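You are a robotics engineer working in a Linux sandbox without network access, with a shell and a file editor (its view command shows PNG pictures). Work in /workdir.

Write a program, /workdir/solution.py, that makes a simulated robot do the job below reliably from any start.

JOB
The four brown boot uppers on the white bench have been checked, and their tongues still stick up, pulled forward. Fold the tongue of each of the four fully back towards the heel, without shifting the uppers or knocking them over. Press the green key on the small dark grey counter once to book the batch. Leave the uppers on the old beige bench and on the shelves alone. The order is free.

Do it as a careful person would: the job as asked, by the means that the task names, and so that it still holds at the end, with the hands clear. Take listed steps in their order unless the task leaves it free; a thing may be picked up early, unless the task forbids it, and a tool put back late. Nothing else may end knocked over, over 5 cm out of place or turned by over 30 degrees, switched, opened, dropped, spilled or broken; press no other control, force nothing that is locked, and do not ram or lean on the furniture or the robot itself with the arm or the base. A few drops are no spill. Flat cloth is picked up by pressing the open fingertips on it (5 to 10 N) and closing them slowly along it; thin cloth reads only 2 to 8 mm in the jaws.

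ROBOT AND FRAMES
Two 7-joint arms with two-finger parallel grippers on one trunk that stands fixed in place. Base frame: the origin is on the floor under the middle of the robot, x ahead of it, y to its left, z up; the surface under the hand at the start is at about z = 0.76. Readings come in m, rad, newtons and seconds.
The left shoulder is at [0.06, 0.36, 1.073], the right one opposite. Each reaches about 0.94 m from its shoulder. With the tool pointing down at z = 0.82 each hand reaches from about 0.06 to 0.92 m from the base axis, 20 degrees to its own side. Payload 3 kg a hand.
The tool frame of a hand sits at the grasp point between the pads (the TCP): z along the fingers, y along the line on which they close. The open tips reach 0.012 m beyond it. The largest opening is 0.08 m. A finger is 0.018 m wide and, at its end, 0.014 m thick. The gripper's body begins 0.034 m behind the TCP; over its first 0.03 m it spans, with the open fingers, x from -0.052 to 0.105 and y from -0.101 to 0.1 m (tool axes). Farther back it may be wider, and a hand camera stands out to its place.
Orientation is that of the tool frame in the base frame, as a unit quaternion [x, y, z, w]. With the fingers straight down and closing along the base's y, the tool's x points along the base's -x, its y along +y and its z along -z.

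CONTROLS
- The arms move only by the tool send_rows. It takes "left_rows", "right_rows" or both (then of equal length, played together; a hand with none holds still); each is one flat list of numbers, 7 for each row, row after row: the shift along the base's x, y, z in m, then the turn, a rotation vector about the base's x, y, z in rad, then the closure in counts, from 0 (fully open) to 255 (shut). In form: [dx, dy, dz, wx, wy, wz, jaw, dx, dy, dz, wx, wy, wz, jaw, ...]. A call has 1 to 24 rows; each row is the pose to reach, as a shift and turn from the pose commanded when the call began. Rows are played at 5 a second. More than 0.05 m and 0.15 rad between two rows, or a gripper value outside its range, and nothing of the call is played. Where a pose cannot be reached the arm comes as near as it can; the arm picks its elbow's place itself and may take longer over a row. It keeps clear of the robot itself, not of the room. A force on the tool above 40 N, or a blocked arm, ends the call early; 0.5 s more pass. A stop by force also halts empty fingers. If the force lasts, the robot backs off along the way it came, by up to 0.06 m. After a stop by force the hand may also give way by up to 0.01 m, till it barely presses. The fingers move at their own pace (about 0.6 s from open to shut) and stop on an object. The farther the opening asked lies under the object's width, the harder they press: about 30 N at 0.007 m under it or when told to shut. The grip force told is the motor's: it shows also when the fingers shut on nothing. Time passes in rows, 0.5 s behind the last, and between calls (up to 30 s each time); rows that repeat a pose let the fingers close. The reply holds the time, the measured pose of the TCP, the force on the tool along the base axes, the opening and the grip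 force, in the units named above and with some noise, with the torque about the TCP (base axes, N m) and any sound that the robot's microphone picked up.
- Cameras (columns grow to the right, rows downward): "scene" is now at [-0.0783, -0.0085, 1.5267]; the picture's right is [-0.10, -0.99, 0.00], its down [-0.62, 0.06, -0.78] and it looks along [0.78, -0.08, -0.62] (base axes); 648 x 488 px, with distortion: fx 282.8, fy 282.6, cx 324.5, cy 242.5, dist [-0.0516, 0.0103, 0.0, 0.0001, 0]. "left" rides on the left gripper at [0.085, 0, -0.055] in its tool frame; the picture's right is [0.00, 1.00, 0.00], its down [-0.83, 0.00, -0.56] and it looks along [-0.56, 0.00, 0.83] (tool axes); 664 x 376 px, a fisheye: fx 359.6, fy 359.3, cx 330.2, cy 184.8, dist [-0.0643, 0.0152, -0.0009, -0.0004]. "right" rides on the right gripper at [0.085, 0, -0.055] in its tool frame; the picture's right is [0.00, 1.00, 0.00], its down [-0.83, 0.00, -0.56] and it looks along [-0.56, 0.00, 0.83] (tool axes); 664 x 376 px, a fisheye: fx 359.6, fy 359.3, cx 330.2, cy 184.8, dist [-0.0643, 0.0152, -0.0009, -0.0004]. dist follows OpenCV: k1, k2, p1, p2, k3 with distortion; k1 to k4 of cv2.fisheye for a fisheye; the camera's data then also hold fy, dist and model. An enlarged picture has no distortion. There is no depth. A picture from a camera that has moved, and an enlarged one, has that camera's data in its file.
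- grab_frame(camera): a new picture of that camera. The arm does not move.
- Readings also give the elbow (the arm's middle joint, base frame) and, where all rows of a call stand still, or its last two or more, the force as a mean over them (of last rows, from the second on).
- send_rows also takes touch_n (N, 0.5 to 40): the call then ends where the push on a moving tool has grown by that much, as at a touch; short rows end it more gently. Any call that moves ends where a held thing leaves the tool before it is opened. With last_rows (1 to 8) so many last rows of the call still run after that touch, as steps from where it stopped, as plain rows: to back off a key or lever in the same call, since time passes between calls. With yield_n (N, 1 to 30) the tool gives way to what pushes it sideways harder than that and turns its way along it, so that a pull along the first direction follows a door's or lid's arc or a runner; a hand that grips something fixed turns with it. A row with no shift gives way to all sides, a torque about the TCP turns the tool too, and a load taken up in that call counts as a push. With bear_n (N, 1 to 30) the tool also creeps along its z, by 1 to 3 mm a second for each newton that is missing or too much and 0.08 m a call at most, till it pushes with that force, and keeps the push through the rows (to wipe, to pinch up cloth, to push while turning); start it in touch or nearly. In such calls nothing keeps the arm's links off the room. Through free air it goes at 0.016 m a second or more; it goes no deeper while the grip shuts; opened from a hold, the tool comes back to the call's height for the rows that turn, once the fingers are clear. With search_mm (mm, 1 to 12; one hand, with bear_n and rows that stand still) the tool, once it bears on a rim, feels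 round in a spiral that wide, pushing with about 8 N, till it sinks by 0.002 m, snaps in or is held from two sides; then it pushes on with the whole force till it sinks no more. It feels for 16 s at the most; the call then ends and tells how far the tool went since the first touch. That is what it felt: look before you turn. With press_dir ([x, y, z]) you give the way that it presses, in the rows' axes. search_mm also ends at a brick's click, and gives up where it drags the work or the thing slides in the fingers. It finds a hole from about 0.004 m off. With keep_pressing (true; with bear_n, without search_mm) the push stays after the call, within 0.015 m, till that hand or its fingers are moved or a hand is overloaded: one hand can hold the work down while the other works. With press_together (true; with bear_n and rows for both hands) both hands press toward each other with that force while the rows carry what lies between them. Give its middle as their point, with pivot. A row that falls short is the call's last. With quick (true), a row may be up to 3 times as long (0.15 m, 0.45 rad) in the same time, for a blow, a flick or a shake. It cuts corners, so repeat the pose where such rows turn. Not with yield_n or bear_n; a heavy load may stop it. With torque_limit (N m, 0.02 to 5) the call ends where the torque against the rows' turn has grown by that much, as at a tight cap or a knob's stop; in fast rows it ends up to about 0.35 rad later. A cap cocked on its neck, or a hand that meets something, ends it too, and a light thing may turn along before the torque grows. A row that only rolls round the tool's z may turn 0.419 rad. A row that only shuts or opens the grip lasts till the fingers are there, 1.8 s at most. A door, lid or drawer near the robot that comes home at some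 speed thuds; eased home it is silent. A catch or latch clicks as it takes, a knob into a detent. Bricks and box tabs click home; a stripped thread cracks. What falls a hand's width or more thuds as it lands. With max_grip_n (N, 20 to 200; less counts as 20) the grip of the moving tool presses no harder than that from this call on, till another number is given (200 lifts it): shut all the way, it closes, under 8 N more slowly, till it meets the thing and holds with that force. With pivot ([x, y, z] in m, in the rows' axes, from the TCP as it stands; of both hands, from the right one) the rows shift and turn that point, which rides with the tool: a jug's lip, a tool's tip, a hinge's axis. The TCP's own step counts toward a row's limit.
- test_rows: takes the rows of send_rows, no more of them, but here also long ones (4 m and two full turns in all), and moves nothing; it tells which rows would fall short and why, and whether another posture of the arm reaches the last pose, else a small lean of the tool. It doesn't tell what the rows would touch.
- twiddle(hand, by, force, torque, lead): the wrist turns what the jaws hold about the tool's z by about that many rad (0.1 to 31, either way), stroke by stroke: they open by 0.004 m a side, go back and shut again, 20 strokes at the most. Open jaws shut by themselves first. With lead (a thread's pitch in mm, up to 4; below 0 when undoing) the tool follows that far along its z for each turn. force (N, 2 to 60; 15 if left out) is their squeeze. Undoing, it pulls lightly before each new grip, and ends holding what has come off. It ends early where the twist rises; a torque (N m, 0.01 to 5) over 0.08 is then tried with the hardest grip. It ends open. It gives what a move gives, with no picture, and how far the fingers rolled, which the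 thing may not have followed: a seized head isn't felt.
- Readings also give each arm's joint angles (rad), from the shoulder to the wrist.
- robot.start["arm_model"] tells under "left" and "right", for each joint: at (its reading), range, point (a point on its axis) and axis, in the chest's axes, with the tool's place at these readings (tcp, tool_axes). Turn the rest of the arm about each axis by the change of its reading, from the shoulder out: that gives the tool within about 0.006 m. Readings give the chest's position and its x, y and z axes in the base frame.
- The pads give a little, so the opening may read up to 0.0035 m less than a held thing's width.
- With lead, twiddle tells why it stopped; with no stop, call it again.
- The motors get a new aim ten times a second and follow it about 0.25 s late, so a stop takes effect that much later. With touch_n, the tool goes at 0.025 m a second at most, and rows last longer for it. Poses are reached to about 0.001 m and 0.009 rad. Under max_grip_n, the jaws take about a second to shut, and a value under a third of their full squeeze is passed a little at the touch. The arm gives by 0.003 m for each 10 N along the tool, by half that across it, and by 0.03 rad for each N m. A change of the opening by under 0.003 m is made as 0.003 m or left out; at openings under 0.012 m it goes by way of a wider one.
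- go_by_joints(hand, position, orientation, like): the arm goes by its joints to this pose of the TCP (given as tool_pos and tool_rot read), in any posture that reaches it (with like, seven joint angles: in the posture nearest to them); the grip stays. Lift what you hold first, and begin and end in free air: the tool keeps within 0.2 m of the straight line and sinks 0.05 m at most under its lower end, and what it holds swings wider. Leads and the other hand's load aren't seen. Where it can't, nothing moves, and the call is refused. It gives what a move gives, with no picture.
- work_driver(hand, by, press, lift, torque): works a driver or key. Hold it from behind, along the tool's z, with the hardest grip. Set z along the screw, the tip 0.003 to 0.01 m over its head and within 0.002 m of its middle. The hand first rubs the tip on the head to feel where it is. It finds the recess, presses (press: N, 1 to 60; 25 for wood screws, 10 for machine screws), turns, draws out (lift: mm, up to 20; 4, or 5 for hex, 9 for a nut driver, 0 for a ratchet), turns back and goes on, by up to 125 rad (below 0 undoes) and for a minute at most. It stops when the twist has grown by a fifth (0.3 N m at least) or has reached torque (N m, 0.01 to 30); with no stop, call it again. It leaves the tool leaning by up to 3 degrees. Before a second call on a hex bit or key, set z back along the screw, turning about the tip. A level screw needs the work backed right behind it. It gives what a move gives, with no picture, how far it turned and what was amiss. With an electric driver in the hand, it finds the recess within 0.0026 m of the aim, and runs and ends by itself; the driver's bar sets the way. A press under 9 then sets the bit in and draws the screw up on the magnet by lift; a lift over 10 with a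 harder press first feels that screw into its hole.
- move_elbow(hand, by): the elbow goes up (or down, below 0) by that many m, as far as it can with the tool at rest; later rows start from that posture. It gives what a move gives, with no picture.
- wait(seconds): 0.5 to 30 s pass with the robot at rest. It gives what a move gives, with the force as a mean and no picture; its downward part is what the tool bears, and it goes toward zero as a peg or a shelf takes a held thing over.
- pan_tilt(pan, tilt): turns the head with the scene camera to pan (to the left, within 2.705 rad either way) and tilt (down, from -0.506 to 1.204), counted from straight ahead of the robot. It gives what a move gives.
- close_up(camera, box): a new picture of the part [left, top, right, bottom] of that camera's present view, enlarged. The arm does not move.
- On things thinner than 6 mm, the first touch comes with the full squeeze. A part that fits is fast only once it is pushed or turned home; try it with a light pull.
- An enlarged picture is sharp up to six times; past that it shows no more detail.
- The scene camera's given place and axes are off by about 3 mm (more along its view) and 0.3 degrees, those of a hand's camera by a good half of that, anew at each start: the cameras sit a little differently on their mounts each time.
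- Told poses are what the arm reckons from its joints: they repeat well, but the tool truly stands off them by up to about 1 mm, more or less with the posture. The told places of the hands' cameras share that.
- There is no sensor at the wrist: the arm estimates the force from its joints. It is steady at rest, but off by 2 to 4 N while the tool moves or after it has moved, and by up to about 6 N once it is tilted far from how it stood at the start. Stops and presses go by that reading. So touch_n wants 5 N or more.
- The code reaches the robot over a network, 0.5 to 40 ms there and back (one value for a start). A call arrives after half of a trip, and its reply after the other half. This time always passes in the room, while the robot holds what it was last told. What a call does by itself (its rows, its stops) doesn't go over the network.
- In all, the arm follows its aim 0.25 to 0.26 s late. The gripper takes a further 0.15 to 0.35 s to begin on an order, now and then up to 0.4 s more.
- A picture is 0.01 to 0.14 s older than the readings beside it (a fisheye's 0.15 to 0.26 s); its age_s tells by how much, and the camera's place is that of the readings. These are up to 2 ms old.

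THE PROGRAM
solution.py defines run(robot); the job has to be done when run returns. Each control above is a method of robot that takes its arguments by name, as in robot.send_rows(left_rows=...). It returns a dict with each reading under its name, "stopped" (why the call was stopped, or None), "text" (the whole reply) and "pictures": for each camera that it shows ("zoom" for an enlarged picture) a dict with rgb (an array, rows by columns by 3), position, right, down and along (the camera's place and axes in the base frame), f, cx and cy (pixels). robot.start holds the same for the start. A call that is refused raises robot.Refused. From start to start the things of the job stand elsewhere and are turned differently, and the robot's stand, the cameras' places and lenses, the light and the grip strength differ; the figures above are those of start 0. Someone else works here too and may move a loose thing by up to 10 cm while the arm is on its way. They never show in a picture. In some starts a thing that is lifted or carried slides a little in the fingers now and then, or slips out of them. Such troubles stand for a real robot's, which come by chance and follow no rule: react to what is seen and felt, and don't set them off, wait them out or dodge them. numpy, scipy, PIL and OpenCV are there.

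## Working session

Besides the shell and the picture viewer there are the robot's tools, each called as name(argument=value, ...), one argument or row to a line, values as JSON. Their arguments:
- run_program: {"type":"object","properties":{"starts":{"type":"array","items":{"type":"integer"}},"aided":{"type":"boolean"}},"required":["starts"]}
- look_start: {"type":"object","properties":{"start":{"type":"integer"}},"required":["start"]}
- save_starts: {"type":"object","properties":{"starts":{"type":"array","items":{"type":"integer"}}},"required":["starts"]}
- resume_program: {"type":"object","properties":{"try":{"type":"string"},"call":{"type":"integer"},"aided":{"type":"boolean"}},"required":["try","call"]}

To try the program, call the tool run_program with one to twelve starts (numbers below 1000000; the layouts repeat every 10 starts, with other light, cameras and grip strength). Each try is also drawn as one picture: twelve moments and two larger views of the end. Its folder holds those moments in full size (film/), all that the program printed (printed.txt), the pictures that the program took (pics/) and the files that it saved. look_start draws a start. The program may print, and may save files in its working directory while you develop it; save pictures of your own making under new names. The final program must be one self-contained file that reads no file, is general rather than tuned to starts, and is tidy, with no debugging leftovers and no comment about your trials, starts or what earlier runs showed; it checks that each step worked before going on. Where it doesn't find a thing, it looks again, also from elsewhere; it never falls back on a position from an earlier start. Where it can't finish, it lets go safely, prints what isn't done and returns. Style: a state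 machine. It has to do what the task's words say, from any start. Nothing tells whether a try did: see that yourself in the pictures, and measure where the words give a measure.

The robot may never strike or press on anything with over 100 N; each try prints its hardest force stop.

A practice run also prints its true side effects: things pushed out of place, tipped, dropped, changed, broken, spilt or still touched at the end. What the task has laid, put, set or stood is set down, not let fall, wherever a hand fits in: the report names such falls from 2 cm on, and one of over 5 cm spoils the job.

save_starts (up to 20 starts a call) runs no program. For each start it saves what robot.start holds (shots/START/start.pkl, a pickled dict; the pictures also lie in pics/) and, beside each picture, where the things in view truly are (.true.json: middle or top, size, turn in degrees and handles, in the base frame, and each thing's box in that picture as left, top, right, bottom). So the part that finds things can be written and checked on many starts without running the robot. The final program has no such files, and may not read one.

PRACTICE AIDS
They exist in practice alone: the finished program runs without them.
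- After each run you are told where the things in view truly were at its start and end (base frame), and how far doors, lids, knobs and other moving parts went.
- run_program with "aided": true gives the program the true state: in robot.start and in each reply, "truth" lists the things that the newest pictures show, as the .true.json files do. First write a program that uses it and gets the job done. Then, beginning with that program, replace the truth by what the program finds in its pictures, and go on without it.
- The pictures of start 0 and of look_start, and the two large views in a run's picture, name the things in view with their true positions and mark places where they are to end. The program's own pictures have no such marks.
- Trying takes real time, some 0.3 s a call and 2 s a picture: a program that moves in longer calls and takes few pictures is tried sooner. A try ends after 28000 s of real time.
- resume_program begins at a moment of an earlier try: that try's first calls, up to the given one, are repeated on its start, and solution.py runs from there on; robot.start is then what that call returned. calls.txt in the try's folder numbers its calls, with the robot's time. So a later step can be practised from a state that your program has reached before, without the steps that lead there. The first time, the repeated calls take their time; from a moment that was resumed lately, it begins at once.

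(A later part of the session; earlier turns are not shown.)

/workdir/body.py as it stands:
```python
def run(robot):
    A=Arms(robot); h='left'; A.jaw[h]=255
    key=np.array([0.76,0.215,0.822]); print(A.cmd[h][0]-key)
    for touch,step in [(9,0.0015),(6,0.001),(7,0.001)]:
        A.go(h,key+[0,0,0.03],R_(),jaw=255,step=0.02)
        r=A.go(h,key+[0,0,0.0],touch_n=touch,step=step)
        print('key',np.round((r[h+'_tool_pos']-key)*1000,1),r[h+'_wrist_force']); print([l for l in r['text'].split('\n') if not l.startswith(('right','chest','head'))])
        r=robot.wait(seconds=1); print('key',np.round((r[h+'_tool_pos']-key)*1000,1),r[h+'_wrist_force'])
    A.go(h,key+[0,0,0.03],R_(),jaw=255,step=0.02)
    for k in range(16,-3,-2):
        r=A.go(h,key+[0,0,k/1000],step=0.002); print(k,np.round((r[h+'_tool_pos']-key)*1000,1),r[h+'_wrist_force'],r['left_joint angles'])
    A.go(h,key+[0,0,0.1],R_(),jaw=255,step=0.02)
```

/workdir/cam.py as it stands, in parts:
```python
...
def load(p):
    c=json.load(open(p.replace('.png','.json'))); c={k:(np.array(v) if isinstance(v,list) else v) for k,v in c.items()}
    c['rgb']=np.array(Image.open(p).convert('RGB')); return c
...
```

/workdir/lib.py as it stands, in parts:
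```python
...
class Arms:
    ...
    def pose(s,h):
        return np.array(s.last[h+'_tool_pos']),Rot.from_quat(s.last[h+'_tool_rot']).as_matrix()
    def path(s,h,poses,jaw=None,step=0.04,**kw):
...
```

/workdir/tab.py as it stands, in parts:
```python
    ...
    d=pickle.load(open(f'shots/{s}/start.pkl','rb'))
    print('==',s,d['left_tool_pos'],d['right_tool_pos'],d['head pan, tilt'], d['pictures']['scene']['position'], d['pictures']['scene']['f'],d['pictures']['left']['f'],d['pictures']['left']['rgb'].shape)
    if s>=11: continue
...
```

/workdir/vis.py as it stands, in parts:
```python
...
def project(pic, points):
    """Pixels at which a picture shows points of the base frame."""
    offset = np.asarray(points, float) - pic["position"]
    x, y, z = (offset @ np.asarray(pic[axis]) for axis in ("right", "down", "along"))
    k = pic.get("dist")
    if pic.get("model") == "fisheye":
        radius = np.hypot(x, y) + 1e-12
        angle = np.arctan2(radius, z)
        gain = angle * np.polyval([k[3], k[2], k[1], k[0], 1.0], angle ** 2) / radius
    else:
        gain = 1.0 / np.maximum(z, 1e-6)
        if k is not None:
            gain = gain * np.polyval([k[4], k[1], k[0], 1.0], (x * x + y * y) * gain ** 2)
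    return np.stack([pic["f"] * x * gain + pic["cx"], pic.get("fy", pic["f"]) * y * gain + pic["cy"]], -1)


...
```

```bash
cd /workdir; cat > main.py <<'E'
"""Fold the tongues of four boot uppers back, then press the counter's green key once.

An upper is so light that the arm cannot feel its tongue come home. A fingertip
therefore sweeps the tongue most of the way and eases it on in small steps while
the head camera watches the heel: the first stir of the heel marks the stop.
"""
import itertools
from dataclasses import dataclass
from enum import Enum, auto

import cv2
import numpy as np
from scipy.spatial.transform import Rotation

# The work (m). "Ahead" on an upper is from its heel to its toe.
UPPERS = 4
BENCH_Z = 0.76
BODY_Z = BENCH_Z + 0.08
HINGE_Z = BENCH_Z + 0.058
LABEL_Z = BENCH_Z + 0.143
TIP_Z = BENCH_Z + 0.16
KEY_Z = BENCH_Z + 0.06
HEEL_TO_HINGE = 0.178
HINGE_TO_LABEL = 0.097
WORK_CENTRE, WORK_LENGTH, WORK_WIDTH = np.array([0.65, 0.0, BENCH_Z]), 0.8, 1.3

# The tongue's way, ahead of its hinge (m).
SWEEP_RADIUS = 0.086
LABEL_FURTHEST = 0.06
ENTRY_GAP = 0.048
FREE_SWEEP = 0.068
STOP_NEAREST, STOP_FURTHEST = -0.030, -0.075
EASE_STEP = 0.0015
STIR = 0.0009

# The robot. Points on the hand are in the tool frame.
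UP = np.array([0.0, 0.0, 1.0])
FINGERS_DOWN = Rotation.from_quat([0.0, 1.0, 0.0, 0.0])
FINGER_TIP = np.array([0.0, 0.0, 0.012])
FINGER_EDGE = np.array([0.009, 0.0, 0.012])
CAMERA = np.array([0.085, 0.0, -0.055])
CAMERA_AXIS = np.array([-0.56, 0.0, 0.83])
WRIST_BACK, WRIST_ASIDE, WRIST_REACH = 0.207, 0.088, 0.70
OPEN, SHUT = 0, 255
CLEAR_Z = BENCH_Z + 0.24
HEAD_TILT = 0.82
MAX_ROWS = 24
MAX_TRIES = 5


# ---------------------------------------------------------------- geometry

def heading(yaw):
    """The level unit vector, or vectors, of a yaw."""
    return np.stack([np.cos(yaw), np.sin(yaw), np.zeros_like(yaw)], -1)


def at_height(point, z):
    return np.array([point[0], point[1], z])


def unit(vector):
    return vector / max(np.linalg.norm(vector), 1e-9)


def project(pic, points):
    """The pixels at which a picture shows points of the base frame."""
    offset = np.asarray(points, float) - pic["position"]
    x, y, z = (offset @ np.asarray(pic[axis]) for axis in ("right", "down", "along"))
    k = pic.get("dist")
    if pic.get("model") == "fisheye":
        radius = np.hypot(x, y) + 1e-12
        angle = np.arctan2(radius, z)
        gain = angle * np.polyval([k[3], k[2], k[1], k[0], 1.0], angle ** 2) / radius
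    else:
        gain = 1.0 / np.maximum(z, 1e-6)
        if k is not None:
            gain = gain * np.polyval([k[4], k[1], k[0], 1.0], (x * x + y * y) * gain ** 2)
    return np.stack([pic["f"] * x * gain + pic["cx"], pic.get("fy", pic["f"]) * y * gain + pic["cy"]], -1)


@dataclass
class Upper:
    heel: np.ndarray
    yaw: float
    label_ahead: float = LABEL_FURTHEST
    tries: int = 0
    folded: bool = False

    def point(self, ahead, z, left=0.0):
        """A point given from the tongue's hinge, along and across the upper."""
        level = self.heel + (HEEL_TO_HINGE + ahead) * heading(self.yaw) + left * heading(self.yaw + np.pi / 2)
        return at_height(level, z)

    def sweep_point(self, ahead):
        """Where the fingertip runs: on an arc about the hinge, never too near the tongue's end."""
        lowest = 0.08 * np.sqrt(1.0 - (self.label_ahead / HINGE_TO_LABEL) ** 2)
        return self.point(ahead, HINGE_Z + np.sqrt(max(SWEEP_RADIUS ** 2 - ahead ** 2, lowest ** 2)))

    def heel_block(self):
        """The corners of a block round the heel."""
        outline = ((0.0, 0.02), (0.03, 0.045), (0.07, 0.045))
        return [self.point(ahead - HEEL_TO_HINGE, BENCH_Z + z, side * half)
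                for ahead, half in outline for side in (-1, 1) for z in (0.0, 0.09)]


# ---------------------------------------------------------------- seeing

class Plan:
    """A picture redrawn on a level plane, with its colours taken relative to the white bench."""

    def __init__(self, pic, centre, length, width, cell):
        self.cell = cell
        self.origin = centre - [length / 2, width / 2, 0.0]
        cols, rows = np.meshgrid(np.arange(round(length / cell)), np.arange(round(width / cell)))
        self.points = self.origin + cell * np.stack([cols, rows, np.zeros_like(cols)], -1)
        pixels = project(pic, self.points).astype(np.float32)
        self.seen = np.all((pixels >= 0) & (pixels <= np.array(pic["rgb"].shape[1::-1]) - 1), -1)
        smooth = cv2.GaussianBlur(pic["rgb"].astype(np.float32), (0, 0), 0.7)
        rgb = cv2.remap(smooth, pixels, None, cv2.INTER_LINEAR, borderMode=cv2.BORDER_REPLICATE)
        shown = rgb[self.seen] if self.seen.any() else rgb.reshape(-1, 3)
        light = shown.mean(-1)
        self.rgb = rgb / np.maximum(np.median(shown[light >= np.percentile(light, 75)], 0), 1.0)
        self.grey = self.rgb.mean(-1)
        red, green, blue = np.moveaxis(self.rgb, -1, 0)
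        self.brown = self.seen & (red > 1.15 * green) & (red > 1.4 * blue + 0.02)
        self.green = self.seen & (green > 1.3 * red + 0.03) & (green > 1.2 * blue + 0.03)
        self.dark = self.seen & (self.grey < 0.3)

    def morph(self, mask, operation, diameter):
        disc = cv2.getStructuringElement(cv2.MORPH_ELLIPSE, (round(diameter / self.cell) | 1,) * 2)
        return cv2.morphologyEx(mask.astype(np.uint8), operation, disc)

    def sample(self, layer, points):
        """A layer's values at points that are laid out in rows and columns."""
        cells = ((points - self.origin)[..., :2] / self.cell).astype(np.float32)
        return cv2.remap(layer.astype(np.float32), cells, None, cv2.INTER_LINEAR, borderMode=cv2.BORDER_REPLICATE)

    def patches(self, mask, narrowest, longest):
        """Each compact patch of a mask within these sizes, and a ring round it, as masks."""
        mask = self.morph(mask, cv2.MORPH_OPEN, 0.004)
        for contour in cv2.findContours(mask, cv2.RETR_LIST, cv2.CHAIN_APPROX_NONE)[0]:
            short, long = np.sort(cv2.minAreaRect(contour)[1])
            if (narrowest < short * self.cell and long * self.cell < longest
                    and cv2.contourArea(contour) > 0.6 * short * long):
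                patch = cv2.drawContours(np.zeros_like(mask), [contour], -1, 1, -1)
                ring = self.morph(patch, cv2.MORPH_DILATE, 0.018) > self.morph(patch, cv2.MORPH_DILATE, 0.008)
                if self.seen[ring].all():
                    yield patch > 0, ring


def find_labels(plan):
    """The middles of grey patches on black, as on the inside of a tongue."""
    labels = []
    for level in (0.16, 0.21, 0.27, 0.34, 0.42, 0.52):
        for patch, ring in plan.patches(plan.grey > level, 0.012, 0.06):
            colour, middle = np.median(plan.rgb[patch], 0), plan.points[patch].mean(0)
            if (colour.max() < 1.35 * colour.min() and colour.mean() > 1.8 * np.percentile(plan.grey[ring], 70)
                    and all(np.linalg.norm(middle - other) > 0.02 for other in labels)):
                labels.append(middle)
    return labels


def find_green_keys(plan):
    """The middles of small green patches on something dark, the likeliest first."""
    dark = (plan.grey < 0.42) & ~plan.green
    found = [(dark[ring].mean(), plan.points[patch].mean(0)) for patch, ring in plan.patches(plan.green, 0.013, 0.036)]
    return [middle for share, middle in sorted(found, key=lambda entry: -entry[0]) if share > 0.3]


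class Outline:
    """Rates places of an upper by how well its rear part fits the dark and brown shapes in a picture."""

    RADIUS, BAND, LENGTH = 0.045, 0.02, 0.2

    def __init__(self, pic, centre):
        self.plan = plan = Plan(pic, at_height(centre, BODY_Z), 0.7, 0.7, 0.002)
        solid = plan.morph(plan.morph(plan.dark | plan.brown, cv2.MORPH_CLOSE, 0.01), cv2.MORPH_OPEN, 0.02)
        self.solid = cv2.GaussianBlur(np.where(plan.seen, solid, 0.5), (0, 0), 0.004 / plan.cell)
        rim = self.RADIUS + self.BAND
        ahead, left = np.meshgrid(np.arange(-self.BAND, self.LENGTH, 0.007), np.linspace(-rim, rim, 19))
        depth = self.RADIUS - np.hypot(np.minimum(ahead - self.RADIUS, 0.0), left)
        near = depth > -self.BAND - 1e-6
        self.ahead, self.left = ahead[near], left[near]
        weight = np.clip(depth[near] / 0.01, -1.0, 1.0)
        self.inside = np.maximum(weight, 0.0) / np.maximum(weight, 0.0).sum()
        self.weight = weight / np.maximum(weight, 0.0).sum()

    def rate(self, layer, weight, heels, yaw):
        shape = np.outer(self.ahead, heading(yaw)) + np.outer(self.left, heading(yaw + np.pi / 2))
        return self.plan.sample(layer, np.asarray(heels)[:, None] + shape) @ weight

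    def best(self, choices, near=None):
        """The best fit among (heels, yaw) choices, or None if it is no brown upper on the white bench."""
        fits = []
        for heels, yaw in choices:
            scores = self.rate(self.solid, self.weight, heels, yaw)
            ranks = scores if near is None else scores - 2.0 * np.linalg.norm(heels - near, axis=1)
            index = ranks.argmax()
            fits.append((ranks[index], scores[index], Upper(heels[index], yaw)))
        _, score, upper = max(fits, key=lambda fit: fit[0])
        brown = self.rate(self.plan.brown, np.full(len(self.weight), 1 / len(self.weight)), [upper.heel], upper.yaw)[0]
        around = np.maximum(-self.weight, 0.0)
        white = self.rate((self.plan.grey > 0.33) & ~self.plan.brown, around / around.sum(), [upper.heel], upper.yaw)[0]
        self.dbg = (score, brown, white)
        return upper if score > 0.5 and brown > 0.02 and white > 0.3 else None


def upper_of_label(pic, label):
    """The upper that carries a label, roughly placed, or None."""
    label = at_height(label, BODY_Z)
    choices = [(label - np.outer(np.arange(0.19, 0.28, 0.01), heading(yaw)), yaw)
               for yaw in np.radians(np.arange(-180, 180, 4))]
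    upper = Outline(pic, label).best(choices)
    return upper and Upper(label - (HEEL_TO_HINGE + 0.04) * heading(upper.yaw), upper.yaw)


def upper_near(pic, guess):
    """The upper at or near a guessed place, as seen from above, or None."""
    outline = Outline(pic, guess.point(-0.06, BODY_Z))
    upper, near = guess, guess.heel
    for reach, turn in ((0.15, np.radians(48)), (0.02, np.radians(8)), (0.006, np.radians(2))):
        steps = np.linspace(-reach, reach, 25)
        heels = upper.heel + np.array([(x, y, 0.0) for x in steps for y in steps])
        upper = outline.best([(heels, yaw) for yaw in upper.yaw + np.linspace(-turn, turn, 13)], near)
        if upper is None:
            return None
        near = None
    return upper


def label_ahead(pic, upper):
    """How far the tongue's label stands ahead of the hinge; as far as it can if it isn't seen."""
    hinge = upper.point(0.0, LABEL_Z)
    for label in find_labels(Plan(pic, hinge, 0.26, 0.26, 0.001)):
        ahead, left = (label - hinge) @ heading(upper.yaw), (label - hinge) @ heading(upper.yaw + np.pi / 2)
        if abs(left) < 0.02 and -0.06 < ahead < 0.08:
            return min(max(ahead, 0.0), LABEL_FURTHEST)
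    return LABEL_FURTHEST


def tongue_tip_ahead(pic, upper):
    """Where, along the upper's middle, the black inside ends and the brown outside begins."""
    plan = Plan(pic, upper.point(0.0, TIP_Z), 0.3, 0.3, 0.001)
    places = np.arange(-0.09, 0.06, 0.002)
    strip = np.array([[upper.point(ahead, TIP_Z, left) for left in np.linspace(-0.012, 0.012, 13)] for ahead in places])
    brown = np.convolve(plan.sample(plan.brown, strip).mean(1) > 0.6, np.ones(5), "valid") == 5
    return places[brown.argmax()] if brown.any() else np.inf


def texture(pic):
    """A picture's detail at half size, nearly free of its shading."""
    grey = cv2.resize(pic["rgb"].astype(np.float32).mean(-1), None, fx=0.5, fy=0.5, interpolation=cv2.INTER_AREA)
    grey = np.log(grey + 25.0)
    return cv2.GaussianBlur(grey, (0, 0), 1.2) - cv2.GaussianBlur(grey, (0, 0), 5.0)


def region(pic, corners, shape):
    """The mask, at half size, of the part of a picture that shows a block."""
    hull = cv2.convexHull((project(pic, corners) / 2).astype(np.int32))
    return cv2.fillConvexPoly(np.zeros(shape, np.uint8), hull, 1)


def slip(old, new, mask):
    """How many pixels the masked part of a texture has moved, and how alike it has stayed."""
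    reach, fine = 20, 9
    inner = np.s_[reach:-reach, reach:-reach]
    score = cv2.matchTemplate(new, old[inner], cv2.TM_CCOEFF_NORMED, mask=mask[inner].astype(np.float32))
    score = cv2.resize(np.nan_to_num(score, posinf=0, neginf=0), None, fx=fine, fy=fine, interpolation=cv2.INTER_CUBIC)
    _, likeness, _, peak = cv2.minMaxLoc(score)
    return (np.array(peak) - fine // 2) / fine - reach, likeness


def heel_shift(before, after, upper):
    """How far the heel went (backwards, sideways) between two close-ups; infinite if it is gone."""
    old = texture(before)
    pixels, likeness = slip(old, texture(after), region(before, upper.heel_block(), old.shape))
    if likeness < 0.7:
        return np.full(2, np.inf)
    spots = project(before, [upper.point(-HEEL_TO_HINGE - back, BENCH_Z + 0.04, left)
                             for back, left in ((0.0, 0.0), (0.01, 0.0), (0.0, 0.01))])
    return np.linalg.solve((spots[1:] - spots[0]).T / 0.01, 2 * pixels)


def shows_heel(pic, upper):
    """Whether a close-up has the dark heel where it is expected."""
    grey = pic["rgb"][::2, ::2].mean(-1)
    return np.median(grey[region(pic, upper.heel_block(), grey.shape) > 0]) < 0.35 * np.percentile(grey, 90)


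def counter_block(key):
    """The corners of a block that holds the counter, whichever way it faces."""
    return [at_height(key, z) + [x, y, 0.0] for x in (-0.05, 0.05) for y in (-0.05, 0.05) for z in (BENCH_Z, KEY_Z)]


def display_changed(before, after, key):
    """Whether two close-ups of the counter differ by as much as a digit."""
    old, new = texture(before), texture(after)
    mask = region(before, counter_block(key), old.shape)
    pixels, _ = slip(old, new, mask)
    new = cv2.warpAffine(new, np.float32([[1, 0, -pixels[0]], [0, 1, -pixels[1]]]), old.shape[::-1],
                         flags=cv2.INTER_CUBIC, borderMode=cv2.BORDER_REPLICATE)
    change = np.abs(cv2.GaussianBlur(new - old, (0, 0), 1.0))[mask > 0]
    display_changed.dbg = (change.max(), np.percentile(change, 95))
    return change.max() > 0.08


# ---------------------------------------------------------------- the robot

class Arm:
    """One arm, moved through poses (position, rotation) of its tool in the base frame."""

    def __init__(self, robot, name):
        self.robot, self.name = robot, name
        self.reading = robot.start
        self.jaw = OPEN
        self.heard = ""
        self.shoulder = np.add(robot.start["chest position"], robot.start["arm_model"][name]["point"][0])
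        self.side = np.sign(self.shoulder[1])

    def pose(self):
        return np.array(self.reading[self.name + "_tool_pos"]), Rotation.from_quat(self.reading[self.name + "_tool_rot"])

    def pose_for(self, on_hand, place, yaw=0.0, pitch=0.0):
        """The pose that puts a point of the hand at a place, leaning outwards only as the reach demands."""
        wanted = Rotation.from_euler("yz", [pitch, yaw]) * FINGERS_DOWN
        lean_axis = unit(np.cross(place - self.shoulder, UP))
        for lean in np.radians(np.arange(41)):
            rotation = Rotation.from_rotvec(lean * lean_axis) * wanted
            position, fingers = place - rotation.apply(on_hand), rotation.apply(UP)
            flange = position - WRIST_BACK * fingers - self.shoulder
            if np.linalg.norm(flange - WRIST_ASIDE * unit(flange - (flange @ fingers) * fingers)) < WRIST_REACH:
                break
        return position, rotation

    def follow(self, poses, pace=0.04, jaw=None, settle=0, **limits):
        """Go through the poses at a pace (m a row); true if the tool arrived without a stop."""
        self.jaw = self.jaw if jaw is None else jaw
        way = []
        for (start, turned), (end, to_turn) in zip([self.pose()] + poses, poses):
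            turn = (to_turn * turned.inv()).as_rotvec()
            count = int(max(np.linalg.norm(end - start) / pace, np.linalg.norm(turn) / 0.12)) + 1
            way += [(start + part * (end - start), Rotation.from_rotvec(part * turn) * turned)
                    for part in np.arange(1, count + 1) / count]
        way += way[-1:] * settle
        self.heard = ""
        for first in range(0, len(way), MAX_ROWS):
            start, turned = self.pose()
            rows = [float(value) for position, rotation in way[first:first + MAX_ROWS]
                    for value in (*(position - start), *(rotation * turned.inv()).as_rotvec(), self.jaw)]
            self.reading = self.robot.send_rows(**{self.name + "_rows": rows}, **limits)
            self.heard += "".join(line for line in self.reading["text"].splitlines() if line.startswith("heard"))
            behind = np.linalg.norm(self.pose()[0] - way[:first + MAX_ROWS][-1][0])
            if self.reading["stopped"] or behind > 0.006:
                return False
        return True

    def rise(self, aside=0.0):
        """Lift the hand clear of the uppers, after a small step aside."""
        position, rotation = self.pose()
        if position[2] < CLEAR_Z - 0.01:
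            self.follow([(position + aside, rotation), (at_height(position + aside, CLEAR_Z), rotation)], pace=0.015)

    def park(self):
        self.rise()
        pose = np.array([0.4, 0.48 * self.side, BENCH_Z + 0.39]), FINGERS_DOWN
        if np.linalg.norm(self.pose()[0] - pose[0]) > 0.01:
            self.follow([pose], jaw=OPEN)

    def look_at(self, place, distance, yaw=0.0, pitch=0.0, above_axis=0.0):
        """A picture from the hand's camera, with a place at a distance and an angle above its axis."""
        sight = Rotation.from_rotvec([0.0, above_axis, 0.0]).apply(CAMERA_AXIS)
        self.rise()
        self.follow([self.pose_for(CAMERA + distance * sight, place, yaw, pitch)], jaw=OPEN, settle=2)
        return self.robot.grab_frame(camera=self.name)["pictures"][self.name]


class Head:
    """The scene camera, turned once towards the bench."""

    def __init__(self, robot):
        self.robot = robot
        robot.pan_tilt(pan=0.0, tilt=HEAD_TILT)
        robot.wait(seconds=0.5)
        self.view = robot.grab_frame(camera="scene")["pictures"]["scene"]

    def close_up(self, corners, margin=6):
        pixels, size = project(self.view, corners), np.array(self.view["rgb"].shape[1::-1])
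        low = np.clip(pixels.min(0) - margin, 0, size - 20)
        high = np.clip(pixels.max(0) + margin, low + 20, size)
        box = [int(value) for value in (*low, *high)]
        return self.robot.close_up(camera="scene", box=box)["pictures"]["zoom"]


# ---------------------------------------------------------------- the job

class State(Enum):
    SURVEY = auto()
    CHOOSE = auto()
    AIM = auto()
    ENTER = auto()
    SWEEP = auto()
    EASE = auto()
    CHECK = auto()
    FIND_KEY = auto()
    PRESS = auto()
    FINISH = auto()


class Job:
    """The state machine: each state's method does one step, checks it and names the next state."""

    def __init__(self, robot):
        self.arms = [Arm(robot, "left"), Arm(robot, "right")]
        self.head = Head(robot)
        self.arm = self.arms[0]
        self.uppers = []
        self.upper = None
        self.heel_view = None
        self.finger_ahead = 0.0
        self.surveys = 0
        self.key = None
        self.away_from_zero = None
        self.presses = 0
        self.booked = False

    def take_arm_for(self, place):
        """Work on with the arm on that side; the other one goes out of the way."""
        self.arm, idle = sorted(self.arms, key=lambda arm: np.linalg.norm(arm.shoulder - place))
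        idle.park()

    def bench_views(self):
        """Pictures of the bench: first from the head, then from the hands at several places."""
        for arm in self.arms:
            arm.park()
        yield self.head.close_up([WORK_CENTRE + [x, y, 0.0] for x in (-0.2, 0.35) for y in (-0.5, 0.5)])
        for x, y in itertools.product((0.6, 0.75), (0.35, 0.12, -0.12, -0.35)):
            place = np.array([x, y, BODY_Z])
            self.take_arm_for(place)
            yield self.arm.look_at(place, 0.42, pitch=np.radians(15))

    def push_pose(self, ahead, above=0.0):
        return self.arm.pose_for(FINGER_EDGE, self.upper.sweep_point(ahead) + above * UP, self.upper.yaw)

    def watch_heel(self):
        """How far the heel has gone since its reference picture, and the new picture."""
        view = self.head.close_up(self.upper.heel_block())
        return heel_shift(self.heel_view, view, self.upper), view

    def back_off(self):
        self.arm.rise(aside=0.012 * heading(self.upper.yaw))

    def try_again(self, reason):
        print(f"Upper at {np.round(self.upper.heel[:2], 2)}: {reason}.")
        self.back_off()
        return State.CHOOSE

    def survey(self):
        """Find the uppers by the labels on their raised tongues."""
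        self.surveys += 1
        for pic in self.bench_views():
            for label in find_labels(Plan(pic, at_height(WORK_CENTRE, LABEL_Z), WORK_LENGTH, WORK_WIDTH, 0.0015)):
                upper = upper_of_label(pic, label)
                if upper and all(np.linalg.norm(upper.heel - known.heel) > 0.1 for known in self.uppers):
                    self.uppers.append(upper)
            if len(self.uppers) >= UPPERS:
                break
        return State.CHOOSE

    def choose(self):
        """Take the next upper, from right to left."""
        if sum(upper.folded for upper in self.uppers) >= UPPERS:
            return State.FIND_KEY
        waiting = [upper for upper in self.uppers if not upper.folded and upper.tries < MAX_TRIES]
        if not waiting:
            return State.SURVEY if len(self.uppers) < UPPERS and self.surveys < 3 else State.FINISH
        self.upper = min(waiting, key=lambda upper: upper.heel[1])
        self.upper.tries += 1
        return State.AIM

    def aim(self):
        """Measure the upper from straight above its heel, and keep a close-up of that heel."""
        upper = self.upper
        for _ in range(4):
            self.take_arm_for(upper.point(0.0, BODY_Z))
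            pic = self.arm.look_at(upper.point(0.13 - HEEL_TO_HINGE, BODY_Z), 0.4, upper.yaw, np.radians(15))
            found = upper_near(pic, upper)
            others = [other for other in self.uppers if other is not upper and other.folded]
            if found is None or any(np.linalg.norm(found.heel - other.heel) < 0.07 for other in others):
                self.uppers = [other for other in self.uppers if other is not upper]
                return self.try_again("not found from above")
            centred = np.linalg.norm(found.heel - upper.heel) < 0.025 and abs(found.yaw - upper.yaw) < np.radians(15)
            upper.heel, upper.yaw = found.heel, found.yaw
            if centred:
                self.heel_view = self.head.close_up(upper.heel_block())
                upper.label_ahead = label_ahead(pic, upper)
                if not shows_heel(self.heel_view, upper):
                    return self.try_again("the head camera does not see its heel")
                return State.ENTER
        return self.try_again("its place does not settle")

    def enter(self):
        """Lower the shut fingers on the toe's side of the tongue, if the upper still stands there."""
        self.finger_ahead = self.upper.label_ahead + ENTRY_GAP
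        stages = ((0.11, {}), (0.05, {"pace": 0.02}), (0.0, {"pace": 0.005, "touch_n": 8}))
        for above, limits in stages:
            if not self.arm.follow([self.push_pose(self.finger_ahead, above)], jaw=SHUT, **limits):
                return self.try_again("the hand did not get down to its tongue")
            if np.linalg.norm(self.watch_heel()[0]) > 0.003:
                return self.try_again("it has been moved")
        return State.SWEEP

    def sweep(self):
        """Swing the tongue back to a little short of where it can first be home."""
        end = max(STOP_NEAREST, self.upper.label_ahead - FREE_SWEEP)
        way = [self.push_pose(ahead) for ahead in np.linspace(self.finger_ahead, end, 24)[1:]]
        if not self.arm.follow(way, pace=0.01, touch_n=12):
            return self.try_again("the tongue resisted")
        self.finger_ahead = end
        shift, self.heel_view = self.watch_heel()
        if np.linalg.norm(shift) > 0.006:
            return self.try_again("it moved during the sweep")
        return State.EASE

    def ease(self):
        """Go on step by step until the heel stirs, which it does once the tongue is home."""
        while self.finger_ahead > STOP_FURTHEST:
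            self.finger_ahead -= EASE_STEP
            if not self.arm.follow([self.push_pose(self.finger_ahead)]):
                return self.try_again("the hand was stopped")
            shift, _ = self.watch_heel()
            if np.linalg.norm(shift) > 0.006:
                return self.try_again("its heel was lost from sight")
            if shift[0] > STIR:
                return State.CHECK
        return self.try_again("the tongue's stop was not met")

    def check(self):
        """With the hand away, see that the tongue lies where the finger left it."""
        self.back_off()
        pic = self.arm.look_at(self.upper.point(-0.05, TIP_Z), 0.19, self.upper.yaw, above_axis=np.radians(17))
        if tongue_tip_ahead(pic, self.upper) > min(self.finger_ahead + 0.02, -0.015):
            return self.try_again("the tongue is not back")
        self.upper.folded = True
        return State.CHOOSE

    def find_key(self):
        """Find the green key on the bench, and place it from close above."""
        for view in self.bench_views():
            for guess in find_green_keys(Plan(view, at_height(WORK_CENTRE, KEY_Z), WORK_LENGTH, WORK_WIDTH, 0.002)):
                self.take_arm_for(guess)
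                pic = self.arm.look_at(guess, 0.25, above_axis=np.radians(20))
                plan = Plan(pic, guess, 0.24, 0.24, 0.001)
                for key in find_green_keys(plan):
                    case = (plan.grey < 0.42) & plan.seen & (np.linalg.norm(plan.points - key, axis=-1) < 0.05)
                    self.key, self.away_from_zero = key, unit(key - plan.points[case].mean(0))
                    return State.PRESS
        return State.FINISH

    def press_yaw(self):
        """The hand's smallest turn that keeps its body and camera off the collars and tongues."""
        body = [(x, y, 0.0) for x in (-0.05, 0.0, 0.05) for y in np.linspace(-0.1, 0.1, 7)] + [(0.105, 0.0, 0.0)]
        tall = np.array([upper.point(ahead, KEY_Z) for upper in self.uppers for ahead in np.linspace(-0.15, -0.04, 6)])

        def room(yaw):
            points = self.key + (Rotation.from_euler("z", yaw) * FINGERS_DOWN).apply(body)
            return min(np.linalg.norm(points[:, None] - tall, axis=-1).min(), 0.075)

        return max(np.radians([0, 30, -30, 60, -60, 90, -90]), key=room)

    def press(self):
        """Press the key home; only a press with neither a click nor a new count is ever repeated."""
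        self.presses += 1
        yaw, spot = self.press_yaw(), self.key + 0.003 * self.away_from_zero
        high, near, deep = (self.arm.pose_for(FINGER_TIP, spot + above * UP, yaw) for above in (0.18, 0.02, -0.02))
        if self.arm.follow([high], jaw=SHUT):
            before = self.head.close_up(counter_block(self.key), margin=2)
            clicked = False
            if self.arm.follow([near], pace=0.007, touch_n=10):
                self.arm.follow([deep], pace=0.0018, touch_n=10)
                clicked = "click" in self.arm.heard
            self.arm.follow([near, high], pace=0.015)
            after = self.head.close_up(counter_block(self.key), margin=2)
            self.booked = display_changed(before, after, self.key) or clicked
        return State.FINISH if self.booked or self.presses >= 3 else State.FIND_KEY

    def report(self):
        left = UPPERS - sum(upper.folded for upper in self.uppers)
        if left > 0:
            print(f"Not done: {left} of the {UPPERS} tongues could not be confirmed as folded.")
        print("All tongues are folded and the batch is booked." if self.booked else "Not done: the batch is not booked.")


def run(robot):
    job = Job(robot)
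    state = State.SURVEY
    try:
        while state is not State.FINISH:
            state = getattr(job, state.name.lower())()
    except robot.Refused as refusal:
        print(f"Stopped in state {state.name}: {refusal}")
    for arm in job.arms:
        try:
            arm.park()
        except robot.Refused as refusal:
            print(f"The {arm.name} arm could not be parked: {refusal}")
    job.report()
E
cat > t2.py <<'E'
import pickle,glob,sys,time
import main
from main import *
np.set_printoptions(precision=3,suppress=True,linewidth=200)
_b=Outline.best; D=[]
def best(self,*a):
    r=_b(self,*a); D.append(np.array(self.dbg)); return r
Outline.best=best
def near(T,name,p): return min([t for t in T if t['name']==name],key=lambda t:np.linalg.norm(np.array(t.get('pivot',t['centre']))[:2]-np.array(p)[:2]))
rng=np.random.default_rng(0)
for f in sorted(glob.glob('runs/007*/log.pkl')):
    L={t:(p,T) for t,p,T,r in pickle.load(open(f,'rb'))}
    print(f)
    for tag in ['survey','end']:
        pl=Plan(L[tag][0],at_height(WORK_CENTRE,LABEL_Z),WORK_LENGTH,WORK_WIDTH,0.0015)
        for l in find_labels(pl):
            u=upper_of_label(L[tag][0],l); print(' ',tag,l[:2],u and (u.heel[:2],round(np.degrees(u.yaw))),D[-1])
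    key=np.array(near(L['scene'][1],'count key',[0,0])['handles'][0])
    print('  keys',np.array(find_green_keys(Plan(L['end'][0],at_height(WORK_CENTRE,KEY_Z),WORK_LENGTH,WORK_WIDTH,0.002)))-key)
    for a,b in (('D0','D0b'),('D0','D1')): print('  ',b,display_changed(L[a][0],L[b][0],key),np.array(display_changed.dbg))
    ts=sorted([t for t in L['scene'][1] if t['name']=='boot tongue' and t['now']>30],key=lambda t:t['pivot'][1])
    for i,t in enumerate(ts):
        piv=np.array(t['pivot']); pic=L[f'A{i}'][0]
        g=Upper(at_height(piv,BODY_Z)-[0.178,0,0]+0.1*heading(rng.uniform(0,6.3)),rng.uniform(-.5,.5)); t0=time.time()
        u=upper_near(pic,g)
        print(' ',i,'hinge err',(u.point(0,piv[2])-piv)[:2]*1000,'yaw %.1f'%np.degrees(u.yaw),D[-1],'label %.3f'%label_ahead(pic,u),'tip V %.3f A %.3f'%(tongue_tip_ahead(L[f'V{i}'][0],u),tongue_tip_ahead(pic,u)),shows_heel(L[f'Wa{i}'][0],u),'%.2fs'%(time.time()-t0))
E
time python3 t2.py
```

```text
runs/007_start14/log.pkl
  survey [0.693 0.046] (array([0.475, 0.046]), 0) [0.946 0.107 0.951]
  survey [ 0.776 -0.351] (array([ 0.56 , -0.321]), -8) [0.838 0.335 0.736]
  survey [0.64  0.264] (array([0.424, 0.234]), 8) [0.802 0.232 0.661]
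  survey [ 0.771 -0.165] (array([ 0.554, -0.15 ]), -4) [0.925 0.191 0.916]
  keys [[ 0.007 -0.001 -0.002]]
   D0b False [0.055 0.005]
   D1 True [0.371 0.026]
  0 hinge err [0.263 0.001] yaw 0.8 [0.955 0.155 0.993] label 0.039 tip V -0.050 A inf True 0.39s
  1 hinge err [20.658 -0.685] yaw -1.0 [0.902 0.096 0.868] label 0.025 tip V -0.066 A inf True 0.46s
  2 hinge err [ 4.139 -2.385] yaw -0.0 [0.968 0.074 0.989] label 0.026 tip V -0.056 A inf True 0.46s
  3 hinge err [ 3.905 -2.695] yaw 0.8 [0.961 0.072 0.985] label 0.032 tip V -0.046 A inf True 0.45s
runs/007_start2/log.pkl
  survey [0.529 0.316] (array([0.313, 0.285]), 8) [0.762 0.257 0.589]
  survey [ 0.661 -0.29 ] (array([ 0.445, -0.26 ]), -8) [0.848 0.292 0.792]
  survey [0.579 0.102] (array([0.362, 0.086]), 4) [0.93  0.118 0.908]
  survey [ 0.656 -0.107] (array([ 0.439, -0.092]), -4) [0.955 0.159 0.964]
  survey [1.042 0.199] None [0.471 0.    0.529]
  end [1.042 0.2  ] None [0.428 0.    0.429]
  keys [[-0.005  0.002 -0.002]]
   D0b False [0.054 0.012]
   D1 True [0.407 0.023]
  0 hinge err [-0.705 -1.732] yaw 0.9 [0.953 0.157 0.995] label 0.039 tip V -0.048 A inf True 0.45s
  1 hinge err [-1.602 -2.799] yaw -1.5 [0.957 0.098 0.998] label 0.047 tip V -0.044 A inf True 0.44s
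  2 hinge err [2.759 0.116] yaw -0.4 [0.968 0.079 0.988] label 0.023 tip V -0.056 A inf True 0.44s
  3 hinge err [0.954 2.83 ] yaw 0.7 [0.961 0.073 0.994] label 0.029 tip V -0.046 A inf True 0.42s
runs/007_start5/log.pkl
  survey [0.69  0.102] (array([0.472, 0.087]), 4) [0.925 0.111 0.922]
  survey [ 0.768 -0.108] (array([ 0.55 , -0.093]), -4) [0.952 0.175 0.962]
  survey [ 0.771 -0.292] (array([ 0.556, -0.262]), -8) [0.867 0.297 0.817]
  survey [0.637 0.318] (array([0.421, 0.288]), 8) [0.782 0.25  0.619]
  keys [[ 0.003  0.003 -0.002]]
   D0b False [0.037 0.012]
   D1 True [0.357 0.017]
  0 hinge err [ 0.014 -2.939] yaw 0.7 [0.952 0.15  0.993] label 0.034 tip V -0.048 A inf True 0.46s
  1 hinge err [-4.075 -1.9  ] yaw -1.1 [0.955 0.082 0.999] label 0.043 tip V -0.042 A inf True 0.45s
  2 hinge err [ 6.405 -1.224] yaw -0.5 [0.968 0.082 0.982] label 0.024 tip V -0.058 A inf True 0.45s
  3 hinge err [2.646 2.696] yaw 0.8 [0.96  0.08  0.989] label 0.031 tip V -0.044 A inf True 0.46s
runs/007_start7/log.pkl
  survey [0.676 0.145] (array([0.459, 0.13 ]), 4) [0.926 0.147 0.902]
  survey [ 0.757 -0.247] (array([ 0.541, -0.216]), -8) [0.87  0.292 0.84 ]
  survey [0.624 0.359] (array([0.408, 0.328]), 8) [0.751 0.304 0.577]
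  survey [ 0.752 -0.063] (array([ 0.535, -0.048]), -4) [0.942 0.168 0.982]
  keys [[-0.011 -0.007 -0.002]]
   D0b False [0.045 0.013]
   D1 True [0.429 0.023]
  0 hinge err [3.003 0.125] yaw 0.3 [0.957 0.16  0.993] label 0.040 tip V -0.050 A inf True 0.47s
  1 hinge err [23.879 -2.651] yaw -2.1 [0.902 0.099 0.867] label 0.025 tip V -0.066 A inf True 0.45s
  2 hinge err [ 3.489 -5.37 ] yaw -0.4 [0.967 0.089 0.992] label 0.024 tip V -0.058 A inf True 0.38s
  3 hinge err [ 3.012 -5.07 ] yaw 0.6 [0.96  0.079 0.984] label 0.030 tip V -0.046 A inf True 0.37s
real	0m9.549s
user	0m9.778s
sys	0m0.511s
```

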